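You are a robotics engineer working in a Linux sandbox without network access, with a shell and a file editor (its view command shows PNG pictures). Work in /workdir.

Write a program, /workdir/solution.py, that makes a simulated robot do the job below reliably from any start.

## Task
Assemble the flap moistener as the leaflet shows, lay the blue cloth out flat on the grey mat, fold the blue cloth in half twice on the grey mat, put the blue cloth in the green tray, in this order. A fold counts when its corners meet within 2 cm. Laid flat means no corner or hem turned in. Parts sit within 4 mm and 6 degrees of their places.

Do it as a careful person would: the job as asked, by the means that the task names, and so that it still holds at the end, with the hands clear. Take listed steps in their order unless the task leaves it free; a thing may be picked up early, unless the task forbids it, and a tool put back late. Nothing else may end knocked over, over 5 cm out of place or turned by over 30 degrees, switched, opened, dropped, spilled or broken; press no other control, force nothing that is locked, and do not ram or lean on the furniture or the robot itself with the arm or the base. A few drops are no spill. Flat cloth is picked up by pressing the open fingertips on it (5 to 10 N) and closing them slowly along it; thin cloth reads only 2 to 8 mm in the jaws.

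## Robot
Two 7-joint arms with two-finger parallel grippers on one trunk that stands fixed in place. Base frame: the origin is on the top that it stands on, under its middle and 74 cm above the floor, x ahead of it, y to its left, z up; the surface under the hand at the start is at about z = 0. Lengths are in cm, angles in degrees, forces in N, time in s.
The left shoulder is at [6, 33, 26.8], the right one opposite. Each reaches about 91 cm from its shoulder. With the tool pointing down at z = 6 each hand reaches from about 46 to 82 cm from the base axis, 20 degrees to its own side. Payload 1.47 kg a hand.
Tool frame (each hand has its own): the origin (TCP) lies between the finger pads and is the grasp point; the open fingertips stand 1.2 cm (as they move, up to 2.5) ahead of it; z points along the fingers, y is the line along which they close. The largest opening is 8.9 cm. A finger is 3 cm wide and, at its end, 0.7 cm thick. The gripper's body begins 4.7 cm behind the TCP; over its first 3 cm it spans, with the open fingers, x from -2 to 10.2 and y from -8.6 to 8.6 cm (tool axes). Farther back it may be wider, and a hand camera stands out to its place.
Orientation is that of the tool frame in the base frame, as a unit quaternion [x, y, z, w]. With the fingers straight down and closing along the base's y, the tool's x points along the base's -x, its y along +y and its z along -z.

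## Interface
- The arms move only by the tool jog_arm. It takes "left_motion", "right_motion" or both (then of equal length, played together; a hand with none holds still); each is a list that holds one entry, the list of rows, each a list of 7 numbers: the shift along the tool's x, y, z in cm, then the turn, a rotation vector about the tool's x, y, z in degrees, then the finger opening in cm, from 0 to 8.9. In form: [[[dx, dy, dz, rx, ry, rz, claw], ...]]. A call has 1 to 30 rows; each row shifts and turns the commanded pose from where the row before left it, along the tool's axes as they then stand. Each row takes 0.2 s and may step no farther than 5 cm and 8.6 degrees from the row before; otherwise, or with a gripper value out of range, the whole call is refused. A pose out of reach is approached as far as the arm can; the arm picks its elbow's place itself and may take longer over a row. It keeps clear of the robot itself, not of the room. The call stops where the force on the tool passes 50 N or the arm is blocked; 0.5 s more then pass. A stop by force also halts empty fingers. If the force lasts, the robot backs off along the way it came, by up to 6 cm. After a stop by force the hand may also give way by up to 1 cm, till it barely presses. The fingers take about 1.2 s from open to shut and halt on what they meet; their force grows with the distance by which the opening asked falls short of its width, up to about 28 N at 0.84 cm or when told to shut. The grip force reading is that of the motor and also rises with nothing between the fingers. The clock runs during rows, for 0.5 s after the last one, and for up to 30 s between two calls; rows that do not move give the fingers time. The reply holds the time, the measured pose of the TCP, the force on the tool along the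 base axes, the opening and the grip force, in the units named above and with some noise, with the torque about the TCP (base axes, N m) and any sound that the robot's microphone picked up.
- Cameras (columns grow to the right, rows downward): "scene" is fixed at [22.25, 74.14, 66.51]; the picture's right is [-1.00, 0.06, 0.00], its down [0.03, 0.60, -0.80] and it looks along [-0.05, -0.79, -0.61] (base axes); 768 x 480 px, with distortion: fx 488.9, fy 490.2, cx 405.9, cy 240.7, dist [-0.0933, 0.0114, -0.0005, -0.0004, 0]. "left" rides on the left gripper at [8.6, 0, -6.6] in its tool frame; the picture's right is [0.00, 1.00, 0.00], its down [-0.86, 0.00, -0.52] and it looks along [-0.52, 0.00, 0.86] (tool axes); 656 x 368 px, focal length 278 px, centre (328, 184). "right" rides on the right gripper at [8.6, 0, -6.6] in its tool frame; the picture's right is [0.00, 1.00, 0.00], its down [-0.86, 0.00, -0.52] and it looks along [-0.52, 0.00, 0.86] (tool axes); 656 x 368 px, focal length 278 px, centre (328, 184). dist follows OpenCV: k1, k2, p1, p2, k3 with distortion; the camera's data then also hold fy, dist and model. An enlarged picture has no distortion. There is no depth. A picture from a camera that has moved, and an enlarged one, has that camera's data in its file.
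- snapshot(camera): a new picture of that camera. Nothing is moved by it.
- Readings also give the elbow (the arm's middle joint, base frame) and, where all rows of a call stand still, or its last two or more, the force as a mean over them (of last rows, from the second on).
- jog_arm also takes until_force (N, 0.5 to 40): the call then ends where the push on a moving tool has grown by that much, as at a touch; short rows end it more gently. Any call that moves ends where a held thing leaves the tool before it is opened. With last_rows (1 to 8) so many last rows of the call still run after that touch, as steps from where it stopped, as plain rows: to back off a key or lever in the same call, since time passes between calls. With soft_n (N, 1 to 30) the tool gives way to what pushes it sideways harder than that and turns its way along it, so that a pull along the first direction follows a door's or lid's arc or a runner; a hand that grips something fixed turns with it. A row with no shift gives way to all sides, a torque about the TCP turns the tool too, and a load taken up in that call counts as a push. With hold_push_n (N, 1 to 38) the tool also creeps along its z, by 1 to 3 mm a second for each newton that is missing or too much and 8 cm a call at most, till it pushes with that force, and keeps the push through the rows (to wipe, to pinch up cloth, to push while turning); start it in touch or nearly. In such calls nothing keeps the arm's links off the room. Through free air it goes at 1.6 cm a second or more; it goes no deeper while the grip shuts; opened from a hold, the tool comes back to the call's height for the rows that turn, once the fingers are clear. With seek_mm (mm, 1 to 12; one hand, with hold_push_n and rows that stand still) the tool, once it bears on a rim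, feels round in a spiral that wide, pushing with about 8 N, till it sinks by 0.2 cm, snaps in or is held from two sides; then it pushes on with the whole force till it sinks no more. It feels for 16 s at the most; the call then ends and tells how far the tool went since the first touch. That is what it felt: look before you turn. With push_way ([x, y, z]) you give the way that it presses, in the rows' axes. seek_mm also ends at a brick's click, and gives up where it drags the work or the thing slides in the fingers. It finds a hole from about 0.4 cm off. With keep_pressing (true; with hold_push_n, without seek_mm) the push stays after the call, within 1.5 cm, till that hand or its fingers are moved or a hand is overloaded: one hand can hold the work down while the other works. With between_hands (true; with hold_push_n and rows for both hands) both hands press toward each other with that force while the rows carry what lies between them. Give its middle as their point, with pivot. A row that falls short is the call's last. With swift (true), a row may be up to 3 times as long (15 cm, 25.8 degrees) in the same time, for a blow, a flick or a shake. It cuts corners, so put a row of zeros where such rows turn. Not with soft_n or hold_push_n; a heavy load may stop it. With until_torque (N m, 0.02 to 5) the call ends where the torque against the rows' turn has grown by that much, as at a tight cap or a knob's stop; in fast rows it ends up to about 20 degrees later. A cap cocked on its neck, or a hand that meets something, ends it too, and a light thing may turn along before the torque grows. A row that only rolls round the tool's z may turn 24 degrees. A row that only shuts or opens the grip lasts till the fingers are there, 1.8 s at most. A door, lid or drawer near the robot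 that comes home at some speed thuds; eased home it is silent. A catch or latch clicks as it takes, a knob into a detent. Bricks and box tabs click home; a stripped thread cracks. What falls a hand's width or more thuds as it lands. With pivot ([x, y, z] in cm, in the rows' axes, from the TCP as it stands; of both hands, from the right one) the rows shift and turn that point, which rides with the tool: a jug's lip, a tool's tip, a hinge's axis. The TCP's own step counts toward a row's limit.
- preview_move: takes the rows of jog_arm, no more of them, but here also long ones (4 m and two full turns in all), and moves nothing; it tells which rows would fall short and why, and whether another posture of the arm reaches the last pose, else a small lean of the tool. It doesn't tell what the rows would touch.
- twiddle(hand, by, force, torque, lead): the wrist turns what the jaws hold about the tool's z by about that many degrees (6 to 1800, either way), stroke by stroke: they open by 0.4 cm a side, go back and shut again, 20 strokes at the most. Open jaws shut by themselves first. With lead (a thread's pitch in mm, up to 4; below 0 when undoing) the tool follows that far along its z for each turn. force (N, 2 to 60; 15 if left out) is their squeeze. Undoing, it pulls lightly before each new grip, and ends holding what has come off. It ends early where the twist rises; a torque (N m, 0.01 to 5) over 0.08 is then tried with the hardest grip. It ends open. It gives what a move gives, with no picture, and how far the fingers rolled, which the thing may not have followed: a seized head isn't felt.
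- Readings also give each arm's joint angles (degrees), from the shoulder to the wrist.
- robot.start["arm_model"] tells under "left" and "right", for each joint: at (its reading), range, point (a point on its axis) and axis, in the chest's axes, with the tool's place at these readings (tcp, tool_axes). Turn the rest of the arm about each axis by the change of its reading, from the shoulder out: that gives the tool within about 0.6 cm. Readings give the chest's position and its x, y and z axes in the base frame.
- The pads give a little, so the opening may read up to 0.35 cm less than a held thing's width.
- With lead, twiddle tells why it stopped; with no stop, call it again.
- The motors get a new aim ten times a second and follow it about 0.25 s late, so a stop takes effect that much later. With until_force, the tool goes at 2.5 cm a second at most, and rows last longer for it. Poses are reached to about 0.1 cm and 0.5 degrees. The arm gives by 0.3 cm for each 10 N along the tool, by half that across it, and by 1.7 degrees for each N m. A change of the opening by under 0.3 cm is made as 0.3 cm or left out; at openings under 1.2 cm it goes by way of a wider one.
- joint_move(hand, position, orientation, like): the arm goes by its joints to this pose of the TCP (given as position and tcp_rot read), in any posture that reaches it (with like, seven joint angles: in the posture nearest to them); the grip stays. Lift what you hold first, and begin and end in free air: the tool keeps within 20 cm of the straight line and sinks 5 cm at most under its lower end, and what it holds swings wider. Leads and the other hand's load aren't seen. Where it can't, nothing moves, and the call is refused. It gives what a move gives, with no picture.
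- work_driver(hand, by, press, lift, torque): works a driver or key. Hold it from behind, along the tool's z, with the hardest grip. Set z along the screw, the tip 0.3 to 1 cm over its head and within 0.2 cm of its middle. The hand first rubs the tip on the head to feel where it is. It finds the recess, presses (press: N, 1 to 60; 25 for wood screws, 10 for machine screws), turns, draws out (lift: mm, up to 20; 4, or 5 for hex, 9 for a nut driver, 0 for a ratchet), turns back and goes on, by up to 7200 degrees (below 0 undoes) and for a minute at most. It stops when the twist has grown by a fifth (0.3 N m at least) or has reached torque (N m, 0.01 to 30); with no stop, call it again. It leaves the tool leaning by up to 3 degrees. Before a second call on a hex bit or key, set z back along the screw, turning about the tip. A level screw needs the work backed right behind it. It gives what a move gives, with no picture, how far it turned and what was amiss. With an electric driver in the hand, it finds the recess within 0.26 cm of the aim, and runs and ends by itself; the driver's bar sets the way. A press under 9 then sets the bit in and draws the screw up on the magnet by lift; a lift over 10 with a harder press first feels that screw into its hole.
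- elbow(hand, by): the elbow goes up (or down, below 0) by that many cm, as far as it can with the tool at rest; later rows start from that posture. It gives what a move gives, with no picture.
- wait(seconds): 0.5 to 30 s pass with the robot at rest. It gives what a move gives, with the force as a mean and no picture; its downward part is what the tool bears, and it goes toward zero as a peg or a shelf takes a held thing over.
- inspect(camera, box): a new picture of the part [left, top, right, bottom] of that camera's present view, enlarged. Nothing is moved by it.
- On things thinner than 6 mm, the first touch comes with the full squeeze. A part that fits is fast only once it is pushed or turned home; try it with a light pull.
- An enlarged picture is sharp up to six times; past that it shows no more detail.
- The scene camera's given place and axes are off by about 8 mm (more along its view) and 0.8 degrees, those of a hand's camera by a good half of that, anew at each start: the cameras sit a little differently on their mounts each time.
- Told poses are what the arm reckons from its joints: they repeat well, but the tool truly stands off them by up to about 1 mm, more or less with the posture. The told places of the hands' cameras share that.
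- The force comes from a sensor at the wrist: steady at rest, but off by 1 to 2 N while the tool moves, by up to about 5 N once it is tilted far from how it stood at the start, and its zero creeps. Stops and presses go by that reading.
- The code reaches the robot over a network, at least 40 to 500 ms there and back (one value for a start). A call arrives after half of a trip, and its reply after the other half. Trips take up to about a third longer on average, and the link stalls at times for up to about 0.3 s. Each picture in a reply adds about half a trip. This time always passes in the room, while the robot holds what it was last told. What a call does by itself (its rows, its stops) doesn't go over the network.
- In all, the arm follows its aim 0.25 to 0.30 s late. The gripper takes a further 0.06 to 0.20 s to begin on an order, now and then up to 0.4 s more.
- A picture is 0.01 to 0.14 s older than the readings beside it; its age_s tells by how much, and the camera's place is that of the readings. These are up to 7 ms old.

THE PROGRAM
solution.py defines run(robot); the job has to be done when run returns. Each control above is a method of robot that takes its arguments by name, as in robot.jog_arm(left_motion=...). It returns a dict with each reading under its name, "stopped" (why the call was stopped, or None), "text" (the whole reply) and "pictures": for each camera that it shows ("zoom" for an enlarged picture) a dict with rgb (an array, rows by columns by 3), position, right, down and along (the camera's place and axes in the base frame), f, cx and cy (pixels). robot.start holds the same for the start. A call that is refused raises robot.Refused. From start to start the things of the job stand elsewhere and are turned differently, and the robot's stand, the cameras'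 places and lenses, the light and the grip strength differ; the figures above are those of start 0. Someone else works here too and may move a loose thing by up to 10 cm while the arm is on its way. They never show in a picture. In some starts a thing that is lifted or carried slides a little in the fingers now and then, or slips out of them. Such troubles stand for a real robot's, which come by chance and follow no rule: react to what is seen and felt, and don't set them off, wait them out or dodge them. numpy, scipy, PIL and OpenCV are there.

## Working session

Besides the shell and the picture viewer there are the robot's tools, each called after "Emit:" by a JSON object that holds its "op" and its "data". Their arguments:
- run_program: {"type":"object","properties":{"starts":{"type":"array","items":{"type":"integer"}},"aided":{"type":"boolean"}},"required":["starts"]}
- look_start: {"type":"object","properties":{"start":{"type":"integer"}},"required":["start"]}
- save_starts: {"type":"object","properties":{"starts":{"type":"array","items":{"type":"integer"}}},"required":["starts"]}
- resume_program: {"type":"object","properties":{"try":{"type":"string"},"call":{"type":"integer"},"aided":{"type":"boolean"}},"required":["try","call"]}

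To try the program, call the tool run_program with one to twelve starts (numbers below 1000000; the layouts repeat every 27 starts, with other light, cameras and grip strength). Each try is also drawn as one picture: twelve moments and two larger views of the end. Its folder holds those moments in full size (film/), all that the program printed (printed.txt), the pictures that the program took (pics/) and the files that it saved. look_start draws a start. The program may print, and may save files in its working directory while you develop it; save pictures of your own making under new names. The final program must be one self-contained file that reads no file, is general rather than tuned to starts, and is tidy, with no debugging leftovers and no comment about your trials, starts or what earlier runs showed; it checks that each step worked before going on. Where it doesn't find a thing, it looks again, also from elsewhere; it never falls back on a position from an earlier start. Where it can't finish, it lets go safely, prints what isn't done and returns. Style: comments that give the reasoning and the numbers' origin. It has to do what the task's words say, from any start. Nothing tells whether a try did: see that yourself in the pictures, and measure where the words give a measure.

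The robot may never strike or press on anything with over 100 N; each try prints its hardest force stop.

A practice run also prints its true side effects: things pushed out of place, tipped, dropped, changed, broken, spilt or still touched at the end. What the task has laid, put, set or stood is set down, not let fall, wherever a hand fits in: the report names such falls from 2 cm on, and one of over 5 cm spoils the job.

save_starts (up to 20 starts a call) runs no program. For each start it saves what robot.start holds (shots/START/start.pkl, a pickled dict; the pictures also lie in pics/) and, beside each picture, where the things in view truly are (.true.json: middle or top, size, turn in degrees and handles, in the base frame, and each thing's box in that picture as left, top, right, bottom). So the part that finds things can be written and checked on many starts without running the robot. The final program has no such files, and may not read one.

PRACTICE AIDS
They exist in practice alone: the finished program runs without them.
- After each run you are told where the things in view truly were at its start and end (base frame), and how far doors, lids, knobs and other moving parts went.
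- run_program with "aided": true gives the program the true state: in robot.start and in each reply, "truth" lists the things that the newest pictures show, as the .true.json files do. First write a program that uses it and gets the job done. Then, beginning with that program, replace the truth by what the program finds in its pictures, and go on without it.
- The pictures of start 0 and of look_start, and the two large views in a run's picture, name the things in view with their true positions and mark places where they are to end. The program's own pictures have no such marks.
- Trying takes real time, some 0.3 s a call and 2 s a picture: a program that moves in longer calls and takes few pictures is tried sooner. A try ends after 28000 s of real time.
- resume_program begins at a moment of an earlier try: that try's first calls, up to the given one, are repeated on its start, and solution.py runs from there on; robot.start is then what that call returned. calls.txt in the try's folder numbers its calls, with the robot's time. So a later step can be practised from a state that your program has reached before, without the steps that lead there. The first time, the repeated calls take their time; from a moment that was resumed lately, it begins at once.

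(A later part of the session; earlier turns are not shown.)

Emit:
{"op": "run_program", "data": {"starts": [2,3,4,6,8,12,13,18,20,22,25,26], "aided": true}}

```text
start 2: the program ran to its end; ended at 1794 s after 720 calls; force stops 0; side effects: blotting cloth is still touched; picture: runs/096_start2/film.png
truly, at the start (base frame, cm): moistener foot middle [27.2, -5.6, 0.8], turned -102.0 degrees; blue well middle [13.4, -9.4, 2.6], turned -169.0 degrees; felt wick middle [44.9, -14.4, 0.9], turned 135.0 degrees; white roller middle [22.8, -19.8, 2.2], turned 7.0 degrees; steel collar middle [42.2, -2.9, 0.6], turned 50.0 degrees; blue cloth middle [22.9, 27.0, 2.3], its own corners [[18.5, 28.2, 0.1], [20.4, 15.8, 0.2], [19.0, 28.8, 5.5], [19.7, 36.5, 0.1]], 26% lying open; grey mat top [28.3, 24.0, 0.0], turned -90.0 degrees; green tray top [24.9, -39.0, 0.4], turned -96.0 degrees; moistener leaflet middle [62.9, -13.5, 13.3], turned -86.0 degrees; roller chock middle [23.0, -19.8, 0.6], turned -84.0 degrees; green tray middle [24.9, -39.0, 1.1], turned -96.0 degrees
truly, at the end (base frame, cm): moistener foot middle [27.2, -5.6, 0.8], turned -102.0 degrees; blue well middle [27.2, -5.6, 3.6], turned -103.0 degrees; white roller middle [27.2, -5.6, 5.2], turned 167.0 degrees; steel collar middle [27.3, -5.6, 6.0], turned 77.0 degrees; blue cloth middle [25.2, 19.5, 0.9], its own corners [[10.8, 20.8, 0.1], [31.4, 31.0, 0.8], [35.9, 30.4, 0.5], [18.1, 14.0, 0.3]], 43% lying open; grey mat top [28.3, 24.0, 0.0], turned -90.0 degrees; green tray top [24.9, -39.0, 0.4], turned -96.0 degrees; roller chock middle [23.0, -19.8, 0.6], turned -84.0 degrees
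cloth: the right arm cannot reach its aim
cloth: stopped in row 6 (left hand): the held thing left the tool
cloth: the left arm cannot reach its aim
cloth: the right arm cannot reach its aim
EXC RuntimeError('cap')

start 3: the program ran to its end; ended at 1459 s after 720 calls; force stops 0; side effects: blotting cloth is still touched; picture: runs/096_start3/film.png
truly, at the start (base frame, cm): moistener foot middle [19.2, -39.1, 0.8], turned 60.0 degrees; blue well middle [33.7, -48.3, 2.6], turned -84.0 degrees; felt wick middle [53.1, -32.0, 0.9], turned -149.0 degrees; white roller middle [38.5, -33.4, 2.2], turned 46.0 degrees; steel collar middle [44.3, -18.9, 0.6], turned -71.0 degrees; blue cloth middle [13.6, -7.1, 2.3], its own corners [[9.0, -9.0, 0.3], [19.6, -15.6, 0.2], [11.3, -12.6, 4.6], [5.7, -2.5, 0.1]], 22% lying open; green tray top [53.7, -55.8, 0.4], turned -43.0 degrees; moistener leaflet middle [61.0, -8.6, 13.3], turned -52.0 degrees; roller chock middle [38.7, -33.3, 0.6], turned -44.0 degrees
truly, at the end (base frame, cm): moistener foot middle [22.6, -45.1, 0.8], turned 52.0 degrees; blue well middle [22.5, -45.1, 3.6], turned 52.0 degrees; white roller middle [22.4, -45.2, 5.2], turned -39.0 degrees; steel collar middle [22.5, -45.2, 6.0], turned -129.0 degrees; blue cloth middle [25.2, -19.1, 0.2], its own corners [[5.4, -18.3, 0.1], [25.0, -33.7, 0.2], [44.6, -19.8, 0.1], [27.2, -1.6, 0.3]], 95% lying open; grey mat top [13.6, -9.0, 0.0], turned -45.0 degrees; green tray top [53.7, -55.8, 0.4], turned -43.0 degrees; roller chock middle [38.6, -33.4, 0.6], turned -44.0 degrees; moistener leaflet middle [61.0, -8.6, 13.3], turned -52.0 degrees; folded yellow t-shirt middle [-9.3, 17.2, 3.0], turned -44.0 degrees; folded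 yellow t-shirt middle [-10.0, 17.2, 1.0], turned -46.0 degrees; yellow t-shirt middle [-11.0, 16.4, 5.2], its own corners (two of the hem, then the upper outer ends) [[-6.4, 25.5, 4.9], [-2.1, 20.6, 5.5], [-5.2, 14.4, 5.0], [-13.5, 21.9, 5.0]], the middle of its top edge [-4.1, 23.5, 4.7], 28% lying open; green tray middle [53.7, -55.8, 1.1], turned -43.0 degrees
wick: the wick does not go into its place
cloth: the right arm cannot reach its aim
cloth: the hands have no room to lay the cloth
cloth: the right arm cannot reach its aim
cloth: stopped in row 23 (right hand): the held thing left the tool
EXC RuntimeError('cap')

start 4: the program ran to its end; ended at 743 s after 336 calls; force stops 0; side effects: none; picture: runs/096_start4/film.png
truly, at the start (base frame, cm): moistener foot middle [20.0, -5.3, 0.8], turned -138.0 degrees; blue well middle [10.2, -19.6, 2.6], turned -179.0 degrees; felt wick middle [37.7, -20.2, 0.9], turned 110.0 degrees; white roller middle [28.0, -20.0, 2.2], turned 12.0 degrees; steel collar middle [38.0, -6.5, 0.6], turned -105.0 degrees; blue cloth middle [21.4, 25.7, 2.3], its own corners [[16.3, 27.6, 0.3], [19.1, 15.5, 0.2], [17.5, 24.9, 4.7], [18.8, 31.7, 0.1]], 21% lying open; green tray top [27.6, -38.2, 0.4], turned -86.0 degrees; moistener leaflet middle [57.7, -17.2, 13.3], turned -82.0 degrees; roller chock middle [28.1, -19.9, 0.6], turned -79.0 degrees; green tray middle [27.6, -38.2, 1.1], turned -86.0 degrees
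truly, at the end (base frame, cm): moistener foot middle [20.0, -5.3, 0.8], turned -138.0 degrees; blue well middle [20.0, -5.3, 3.6], turned -138.0 degrees; white roller middle [19.9, -5.3, 5.2], turned -48.0 degrees; steel collar middle [19.9, -5.3, 6.0], turned -138.0 degrees; blue cloth middle [28.2, -38.0, 0.9], its own corners [[34.9, -31.3, 0.5], [35.1, -32.5, 2.0], [34.7, -30.6, 1.5], [34.6, -31.3, 0.7]], 25% lying open; green tray top [27.6, -38.2, 0.4], turned -86.0 degrees; green tray middle [27.6, -38.2, 1.1], turned -86.0 degrees; roller chock middle [28.2, -19.9, 0.6], turned -79.0 degrees
cloth: the cloth does not come taut
Done.

start 6: the program ran to its end; ended at 1667 s after 720 calls; force stops 0; side effects: blotting cloth is still touched; picture: runs/096_start6/film.png
truly, at the start (base frame, cm): moistener foot middle [46.1, 12.2, 0.8], turned 31.0 degrees; blue well middle [48.9, 32.4, 2.6], turned 53.0 degrees; felt wick middle [60.2, 22.5, 0.9], turned -66.0 degrees; white roller middle [39.4, 44.5, 2.2], turned 143.0 degrees; steel collar middle [36.3, 24.8, 0.6], turned -70.0 degrees; blue cloth middle [20.0, 0.9, 2.6], its own corners [[21.3, -3.1, 1.6], [29.0, 7.0, 0.2], [24.6, -2.3, 3.0], [14.4, -7.9, 0.1]], 21% lying open; grey mat top [16.0, 6.6, 0.0], turned 45.0 degrees; green tray top [58.7, 52.0, 0.4], turned 39.0 degrees; moistener leaflet middle [26.9, 58.4, 13.3], turned 39.0 degrees; roller chock middle [39.3, 44.6, 0.6], turned 52.0 degrees; green tray middle [58.7, 52.0, 1.1], turned 39.0 degrees
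truly, at the end (base frame, cm): moistener foot middle [54.2, 13.7, 0.8], turned 31.0 degrees; blue well middle [54.2, 13.8, 3.6], turned 31.0 degrees; white roller middle [54.1, 13.7, 5.2], turned 121.0 degrees; steel collar middle [54.2, 13.8, 6.0], turned 32.0 degrees; blue cloth middle [23.5, 10.2, 0.3], its own corners [[42.4, 11.1, 0.2], [24.9, 28.7, 0.5], [4.5, 9.3, 0.1], [22.1, -7.5, 1.7]], 89% lying open; grey mat top [16.0, 6.6, 0.0], turned 45.0 degrees; green tray top [58.7, 52.0, 0.4], turned 39.0 degrees; roller chock middle [39.3, 44.6, 0.6], turned 52.0 degrees; folded yellow t-shirt middle [-10.2, -16.4, 3.0], turned 46.0 degrees; folded yellow t-shirt middle [-10.1, -17.1, 1.0], turned 44.0 degrees; yellow t-shirt middle [-9.3, -18.1, 5.2], its own corners (two of the hem, then the upper outer ends) [[-18.4, -13.5, 4.9], [-13.6, -9.1, 5.5], [-7.4, -12.2, 5.0], [-14.8, -20.6, 5.0]], the middle of its top edge [-16.4, -11.2, 4.7], 28% lying open; moistener leaflet middle [26.9, 58.4, 13.3], turned 39.0 degrees; green tray middle [58.7, 52.0, 1.1], turned 39.0 degrees
cloth: stopped in row 4 (left hand): the held thing left the tool
cloth: the left arm cannot reach its aim
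cloth: the right arm has no free way to [12.  9.  9.]
EXC RuntimeError('cap')

start 8: the program ran to its end; ended at 1668 s after 720 calls; force stops 1, the hardest at 291 N; side effects: pressed on the robot itself with the arm or base; picture: runs/096_start8/film.png
truly, at the start (base frame, cm): moistener foot middle [26.1, -35.0, 0.8], turned 104.0 degrees; blue well middle [41.0, -55.2, 2.6], turned 144.0 degrees; felt wick middle [49.0, -23.8, 0.9], turned 147.0 degrees; white roller middle [42.1, -42.0, 2.2], turned 47.0 degrees; steel collar middle [43.0, -30.4, 0.6], turned 126.0 degrees; blue cloth middle [7.1, -14.3, 2.7], its own corners [[4.7, -15.5, 0.1], [16.2, -20.2, 0.4], [4.2, -16.8, 4.2], [-2.1, -11.6, 0.1]], 18% lying open; grey mat top [13.6, -9.0, 0.0], turned -45.0 degrees; green tray top [60.3, -50.9, 0.4], turned -39.0 degrees; moistener leaflet middle [63.4, -13.7, 13.3], turned -47.0 degrees; roller chock middle [42.2, -41.8, 0.6], turned -43.0 degrees; green tray middle [60.3, -50.9, 1.1], turned -39.0 degrees
truly, at the end (base frame, cm): moistener foot middle [28.7, -43.5, 0.8], turned 104.0 degrees; blue well middle [28.7, -43.4, 3.6], turned 105.0 degrees; white roller middle [28.6, -43.4, 5.2], turned 15.0 degrees; steel collar middle [28.6, -43.5, 6.0], turned -75.0 degrees; blue cloth middle [24.7, 3.3, 0.9], its own corners [[22.1, -7.4, 1.8], [29.5, -5.3, 0.1], [25.6, -0.5, 1.7], [23.4, 12.4, 4.2]], 42% lying open; grey mat top [13.6, -9.0, 0.0], turned -45.0 degrees; green tray top [60.3, -50.9, 0.4], turned -39.0 degrees; yellow t-shirt middle [-11.0, 16.4, 5.2], its own corners (two of the hem, then the upper outer ends) [[-6.4, 25.5, 4.9], [-2.1, 20.6, 5.5], [-5.2, 14.4, 5.0], [-13.5, 21.9, 5.0]], the middle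 of its top edge [-4.1, 23.5, 4.7], 28% lying open; folded yellow t-shirt middle [-9.3, 17.2, 3.0], turned -44.0 degrees; folded yellow t-shirt middle [-10.0, 17.2, 1.0], turned -46.0 degrees
collar: stopped in row 5 (right hand): the held thing left the tool
cloth: the left arm cannot reach its aim
cloth: stopped in row 8 (right hand): the held thing left the tool
cloth: stopped in row 3 (left hand): the held thing left the tool
cloth: the cloth does not come taut
cloth: the right arm cannot make way
EXC RuntimeError('cap')

start 12: the program ran to its end; ended at 1807 s after 720 calls; force stops 0; side effects: none; picture: runs/096_start12/film.png
truly, at the start (base frame, cm): moistener foot middle [25.5, -39.3, 0.8], turned -74.0 degrees; blue well middle [32.0, -56.2, 2.6], turned 180.0 degrees; felt wick middle [40.9, -21.5, 0.9], turned 126.0 degrees; white roller middle [44.8, -40.0, 2.2], turned 72.0 degrees; steel collar middle [35.2, -31.0, 0.6], turned -28.0 degrees; blue cloth middle [12.4, -11.2, 2.4], its own corners [[8.2, -13.5, 0.7], [19.2, -19.7, 0.2], [9.8, -15.6, 5.6], [4.0, -6.4, 0.1]], 23% lying open; green tray top [56.7, -54.0, 0.4], turned -51.0 degrees; moistener leaflet middle [68.4, -10.8, 13.3], turned -47.0 degrees; roller chock middle [44.9, -39.8, 0.6], turned -19.0 degrees
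truly, at the end (base frame, cm): moistener foot middle [27.4, -44.8, 0.8], turned -74.0 degrees; blue well middle [27.4, -44.8, 3.6], turned 106.0 degrees; white roller middle [27.4, -44.7, 5.2], turned 16.0 degrees; steel collar middle [27.4, -44.9, 6.0], turned -74.0 degrees; blue cloth middle [24.5, -9.3, 0.5], its own corners [[15.4, -9.8, 0.1], [15.1, -8.2, 1.2], [14.4, -9.2, 0.1], [15.1, -9.6, 0.2]], 26% lying open; grey mat top [13.6, -9.0, 0.0], turned -45.0 degrees; green tray top [56.2, -54.1, 0.4], turned -51.0 degrees; green tray middle [56.2, -54.1, 1.1], turned -51.0 degrees; roller chock middle [44.9, -39.8, 0.6], turned -19.0 degrees
cloth: the left arm cannot reach its aim
cloth: the left arm cannot reach its aim
cloth: the left arm cannot reach its aim
EXC RuntimeError('cap')

start 13: the program ran to its end; ended at 1831 s after 720 calls; force stops 0; side effects: none; picture: runs/096_start13/film.png
truly, at the start (base frame, cm): moistener foot middle [11.2, -6.9, 0.8], turned -97.0 degrees; blue well middle [21.1, -21.2, 2.6], turned -96.0 degrees; felt wick middle [6.6, -19.4, 0.9], turned 94.0 degrees; white roller middle [28.4, -27.7, 2.2], turned -5.0 degrees; steel collar middle [36.2, -7.3, 0.6], turned 14.0 degrees; blue cloth middle [25.8, 22.7, 2.3], its own corners [[21.4, 24.4, 0.4], [24.5, 12.3, 0.2], [22.0, 21.9, 4.5], [22.3, 32.1, 0.1]], 22% lying open; grey mat top [28.3, 19.0, 0.0], turned -90.0 degrees; green tray top [34.4, -45.7, 0.4], turned -90.0 degrees; green tray middle [34.4, -45.7, 1.1], turned -90.0 degrees; roller chock middle [28.6, -27.7, 0.6], turned -96.0 degrees; moistener leaflet middle [63.9, -14.8, 13.3], turned -88.0 degrees
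truly, at the end (base frame, cm): moistener foot middle [11.2, -6.9, 0.8], turned -97.0 degrees; blue well middle [11.2, -6.8, 3.6], turned -98.0 degrees; white roller middle [11.1, -6.9, 5.2], turned -8.0 degrees; steel collar middle [11.2, -6.8, 6.0], turned 82.0 degrees; blue cloth middle [34.1, -44.0, 1.0], its own corners [[40.5, -36.4, 1.4], [39.2, -37.4, 0.5], [39.5, -35.7, 0.6], [37.6, -35.6, 1.5]], 25% lying open; grey mat top [28.3, 19.0, 0.0], turned -90.0 degrees; green tray top [34.5, -45.0, 0.4], turned -89.0 degrees; yellow t-shirt middle [28.8, 54.4, 5.2], its own corners (two of the hem, then the upper outer ends) [[38.5, 57.5, 4.9], [38.2, 51.0, 5.5], [31.6, 48.8, 5.0], [31.0, 60.0, 5.0]], the middle of its top edge [38.7, 54.5, 4.7], 28% lying open; folded yellow t-shirt middle [30.6, 53.8, 3.0], turned -89.0 degrees; folded yellow t-shirt middle [30.1, 54.2, 1.0], turned -91.0 degrees; green tray middle [34.5, -45.0, 1.1], turned -89.0 degrees; roller chock middle [28.6, -27.8, 0.6], turned -96.0 degrees
cloth: the left arm cannot reach its aim
cloth: stopped in row 7 (left hand): the held thing left the tool
cloth: the cloth has been moved
cloth: the cloth has been moved
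EXC RuntimeError('cap')

start 18: the program ran to its end; ended at 1590 s after 720 calls; force stops 2, the hardest at 57 N; side effects: blotting cloth is still touched; picture: runs/096_start18/film.png
truly, at the start (base frame, cm): moistener foot middle [23.7, -43.7, 0.8], turned -13.0 degrees; blue well middle [34.6, -51.0, 2.6], turned 46.0 degrees; felt wick middle [33.2, -28.7, 0.9], turned 113.0 degrees; white roller middle [44.1, -40.7, 2.2], turned 18.0 degrees; steel collar middle [40.0, -21.1, 0.6], turned -163.0 degrees; blue cloth middle [11.4, -10.8, 2.4], its own corners [[7.7, -10.6, 0.2], [14.3, -20.6, 0.2], [6.9, -14.5, 3.8], [5.2, -3.3, 0.1]], 20% lying open; green tray top [57.9, -52.6, 0.4], turned -45.0 degrees; moistener leaflet middle [65.3, -15.3, 13.3], turned -43.0 degrees; roller chock middle [44.2, -40.7, 0.6], turned -72.0 degrees; green tray middle [57.9, -52.6, 1.1], turned -45.0 degrees
truly, at the end (base frame, cm): moistener foot middle [23.7, -43.8, 0.8], turned -13.0 degrees; blue well middle [23.7, -43.9, 3.6], turned -13.0 degrees; white roller middle [23.7, -43.9, 5.2], turned -103.0 degrees; steel collar middle [23.8, -43.9, 6.0], turned 167.0 degrees; blue cloth middle [24.0, -9.0, 0.9], its own corners [[19.5, 7.5, 0.1], [24.1, -13.8, 0.1], [28.2, -24.3, 2.2], [22.2, -11.5, 1.1]], 40% lying open; grey mat top [13.6, -9.0, 0.0], turned -45.0 degrees; green tray top [57.9, -52.6, 0.4], turned -45.0 degrees; roller chock middle [44.0, -40.7, 0.6], turned -71.0 degrees; folded yellow t-shirt middle [-9.3, 17.2, 3.0], turned -44.0 degrees; folded yellow t-shirt middle [-10.0, 17.2, 1.0], turned -46.0 degrees; yellow t-shirt middle [-11.0, 16.4, 5.2], its own corners (two of the hem, then the upper outer ends) [[-6.4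, 25.5, 4.9], [-2.0, 20.6, 5.5], [-5.2, 14.4, 5.0], [-13.5, 21.9, 5.0]], the middle of its top edge [-4.1, 23.5, 4.7], 28% lying open; moistener leaflet middle [65.3, -15.3, 13.3], turned -43.0 degrees; green tray middle [57.9, -52.6, 1.1], turned -45.0 degrees
wick: the wick has slid too far in the fingers
roller: the roller slipped
cloth: the cloth does not come taut
cloth: stopped in row 23 (left hand): the force on the tool passed its limit at 52 N (the readings are from after the stop) (hand on the other arm)
cloth: the right arm has no free way to [19. 12.  9.]
cloth: the right arm has no free way to [30. 27.  9.]
cloth: stopped in row 3 (left hand): the held thing left the tool
cloth: stopped in row 13 (right hand): the held thing left the tool
EXC RuntimeError('cap')

start 20: the program ran to its end; ended at 1864 s after 720 calls; force stops 0; side effects: none; picture: runs/096_start20/film.png
truly, at the start (base frame, cm): moistener foot middle [16.2, -2.3, 0.8], turned 66.0 degrees; blue well middle [20.2, -18.7, 2.6], turned -66.0 degrees; felt wick middle [42.0, -7.3, 0.9], turned -39.0 degrees; white roller middle [42.8, -18.8, 2.2], turned 34.0 degrees; steel collar middle [32.2, -4.3, 0.6], turned -10.0 degrees; blue cloth middle [31.3, 26.6, 2.1], its own corners [[28.0, 27.6, 0.1], [31.1, 15.6, 0.2], [28.5, 27.5, 4.7], [28.5, 38.4, 0.2]], 27% lying open; grey mat top [28.3, 24.0, 0.0], turned -90.0 degrees; green tray top [31.8, -38.0, 0.4], turned -89.0 degrees; moistener leaflet middle [59.5, -15.5, 13.3], turned -93.0 degrees; roller chock middle [43.0, -18.7, 0.6], turned -56.0 degrees; green tray middle [31.8, -38.0, 1.1], turned -89.0 degrees
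truly, at the end (base frame, cm): moistener foot middle [16.2, -2.3, 0.8], turned 66.0 degrees; blue well middle [16.2, -2.3, 3.6], turned -115.0 degrees; white roller middle [16.2, -2.3, 5.2], turned -25.0 degrees; steel collar middle [16.3, -2.2, 6.0], turned -115.0 degrees; blue cloth middle [32.0, 22.1, 0.3], its own corners [[27.5, 7.4, 0.3], [26.8, 8.5, 0.6], [24.6, 35.0, 2.0], [24.0, 35.2, 0.1]], 50% lying open; grey mat top [28.3, 24.0, 0.0], turned -90.0 degrees; green tray top [31.8, -38.0, 0.4], turned -89.0 degrees; yellow t-shirt middle [28.8, 59.4, 5.2], its own corners (two of the hem, then the upper outer ends) [[38.5, 62.5, 4.9], [38.2, 56.0, 5.5], [31.6, 53.8, 5.0], [31.0, 65.0, 5.0]], the middle of its top edge [38.7, 59.5, 4.7], 28% lying open; folded yellow t-shirt middle [30.6, 58.8, 3.0], turned -89.0 degrees; folded yellow t-shirt middle [30.1, 59.2, 1.0], turned -91.0 degrees; moistener leaflet middle [59.5, -15.5, 13.3], turned -93.0 degrees; roller chock middle [42.9, -18.7, 0.6], turned -56.0 degrees
collar: not seen in its place
cloth: the cloth does not come taut
cloth: stopped in row 5 (right hand): the held thing left the tool
cloth: stopped in row 25 (right hand): the held thing left the tool
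cloth: the right arm has no free way to [55. 21. 12.]
cloth: the cloth does not come taut
EXC RuntimeError('cap')

start 22: the program ran to its end; ended at 1964 s after 720 calls; force stops 0; side effects: blotting cloth is still touched; picture: runs/096_start22/film.png
truly, at the start (base frame, cm): moistener foot middle [24.0, -39.8, 0.8], turned 152.0 degrees; blue well middle [35.8, -48.6, 2.6], turned 152.0 degrees; felt wick middle [39.3, -22.7, 0.9], turned 37.0 degrees; white roller middle [47.4, -36.3, 2.2], turned 51.0 degrees; steel collar middle [33.6, -30.2, 0.6], turned -19.0 degrees; blue cloth middle [14.8, -2.8, 2.2], its own corners [[11.4, -3.7, 0.1], [21.9, -10.6, 0.2], [11.9, -6.4, 4.6], [6.2, 0.9, 0.1]], 23% lying open; grey mat top [13.6, -9.0, 0.0], turned -45.0 degrees; green tray top [61.1, -49.5, 0.4], turned -54.0 degrees; roller chock middle [47.5, -36.2, 0.6], turned -39.0 degrees; moistener leaflet middle [67.3, -16.7, 13.3], turned -37.0 degrees; green tray middle [61.1, -49.5, 1.1], turned -54.0 degrees
truly, at the end (base frame, cm): moistener foot middle [20.0, -47.6, 0.8], turned 144.0 degrees; blue well middle [19.9, -47.6, 3.6], turned 144.0 degrees; white roller middle [19.8, -47.5, 5.2], turned 54.0 degrees; steel collar middle [19.9, -47.6, 6.0], turned -36.0 degrees; blue cloth middle [8.8, -7.6, 19.5], its own corners [[11.9, -11.9, 20.4], [9.2, 6.9, 27.0], [8.2, -4.9, 6.0], [10.3, -20.3, 22.6]], 22% lying open; grey mat top [13.6, -9.0, 0.0], turned -45.0 degrees; green tray top [61.2, -49.5, 0.4], turned -54.0 degrees; yellow t-shirt middle [-11.0, 16.4, 5.2], its own corners (two of the hem, then the upper outer ends) [[-6.4, 25.5, 4.9], [-2.1, 20.6, 5.5], [-5.2, 14.4, 5.0], [-13.5, 21.9, 5.0]], the middle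 of its top edge [-4.1, 23.5, 4.7], 28% lying open; folded yellow t-shirt middle [-9.3, 17.2, 3.0], turned -44.0 degrees; folded yellow t-shirt middle [-10.0, 17.2, 1.0], turned -46.0 degrees
wick: the wick has slid too far in the fingers
cloth: the left arm cannot reach its aim
EXC RuntimeError('cap')

start 25: the program ran to its end; ended at 1711 s after 720 calls; force stops 0; side effects: none; picture: runs/096_start25/film.png
truly, at the start (base frame, cm): moistener foot middle [23.8, -44.1, 0.8], turned 54.0 degrees; blue well middle [31.5, -54.8, 2.6], turned -67.0 degrees; felt wick middle [45.6, -31.4, 0.9], turned -71.0 degrees; white roller middle [37.6, -43.3, 2.2], turned 44.0 degrees; steel collar middle [38.4, -23.3, 0.6], turned 145.0 degrees; blue cloth middle [13.2, -4.5, 2.5], its own corners [[8.8, -6.1, 1.1], [19.1, -13.9, 0.2], [9.7, -8.0, 5.4], [5.7, 4.1, 0.1]], 23% lying open; grey mat top [13.6, -9.0, 0.0], turned -45.0 degrees; green tray top [58.4, -51.5, 0.4], turned -40.0 degrees; moistener leaflet middle [63.9, -9.8, 13.3], turned -47.0 degrees
truly, at the end (base frame, cm): moistener foot middle [23.8, -44.1, 0.8], turned 54.0 degrees; blue well middle [23.9, -44.1, 3.6], turned 54.0 degrees; white roller middle [23.9, -44.1, 5.2], turned 144.0 degrees; steel collar middle [23.8, -44.1, 6.0], turned -127.0 degrees; blue cloth middle [22.3, 7.3, 1.1], its own corners [[25.4, -8.2, 1.7], [23.5, 16.8, 1.2], [12.1, -1.4, 0.1], [24.0, 14.8, 1.8]], 30% lying open; grey mat top [13.6, -9.0, 0.0], turned -45.0 degrees; green tray top [58.4, -51.5, 0.4], turned -40.0 degrees; moistener leaflet middle [63.9, -9.8, 13.3], turned -47.0 degrees; roller chock middle [37.7, -43.2, 0.6], turned -47.0 degrees
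cloth: the cloth does not come taut
cloth: the cloth does not come taut
cloth: the right arm cannot reach its aim
cloth: the right arm has no free way to [22. 17. 11.]
cloth: stopped in row 3 (left hand): the held thing left the tool
cloth: the cloth does not come taut
cloth: stopped in row 7 (left hand): the arm was blocked (forearm on something outside)
cloth: stopped in row 4 (left hand): the held thing left the tool
EXC RuntimeError('cap')

start 26: the program ran to its end; ended at 1789 s after 720 calls; force stops 0; side effects: none; picture: runs/096_start26/film.png
truly, at the start (base frame, cm): moistener foot middle [18.6, -9.3, 0.8], turned -127.0 degrees; blue well middle [19.7, -22.8, 2.6], turned 47.0 degrees; felt wick middle [43.2, -11.1, 0.9], turned -133.0 degrees; white roller middle [31.6, -25.9, 2.2], turned -4.0 degrees; steel collar middle [33.8, -11.9, 0.6], turned -107.0 degrees; blue cloth middle [24.0, 22.4, 2.5], its own corners [[22.3, 24.1, 0.1], [24.8, 12.3, 0.2], [18.3, 23.2, 4.0], [19.1, 30.9, 0.1]], 20% lying open; grey mat top [28.3, 19.0, 0.0], turned -90.0 degrees; green tray top [27.0, -44.1, 0.4], turned -92.0 degrees; moistener leaflet middle [64.9, -21.6, 13.3], turned -89.0 degrees; roller chock middle [31.7, -25.9, 0.6], turned -95.0 degrees; green tray middle [27.0, -44.1, 1.1], turned -92.0 degrees
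truly, at the end (base frame, cm): moistener foot middle [18.6, -9.3, 0.8], turned -127.0 degrees; blue well middle [18.6, -9.4, 3.6], turned 53.0 degrees; white roller middle [18.5, -9.3, 5.2], turned -37.0 degrees; steel collar middle [18.6, -9.4, 6.0], turned -127.0 degrees; blue cloth middle [37.4, 18.8, 0.3], its own corners [[51.5, 5.3, 0.1], [49.8, 30.6, 0.1], [29.2, 31.9, 2.2], [25.6, 7.1, 0.3]], 85% lying open; grey mat top [28.3, 19.0, 0.0], turned -90.0 degrees; green tray top [27.0, -44.1, 0.4], turned -92.0 degrees; yellow t-shirt middle [28.8, 54.4, 5.2], its own corners (two of the hem, then the upper outer ends) [[38.5, 57.5, 4.9], [38.2, 51.0, 5.5], [31.6, 48.8, 5.0], [31.0, 60.0, 5.0]], the middle of its top edge [38.7, 54.5, 4.7], 28% lying open; folded yellow t-shirt middle [30.6, 53.8, 3.0], turned -89.0 degrees; folded yellow t-shirt middle [30.1, 54.2, 1.0], turned -91.0 degrees
cloth: stopped in row 4 (left hand): the held thing left the tool
EXC RuntimeError('cap')
```

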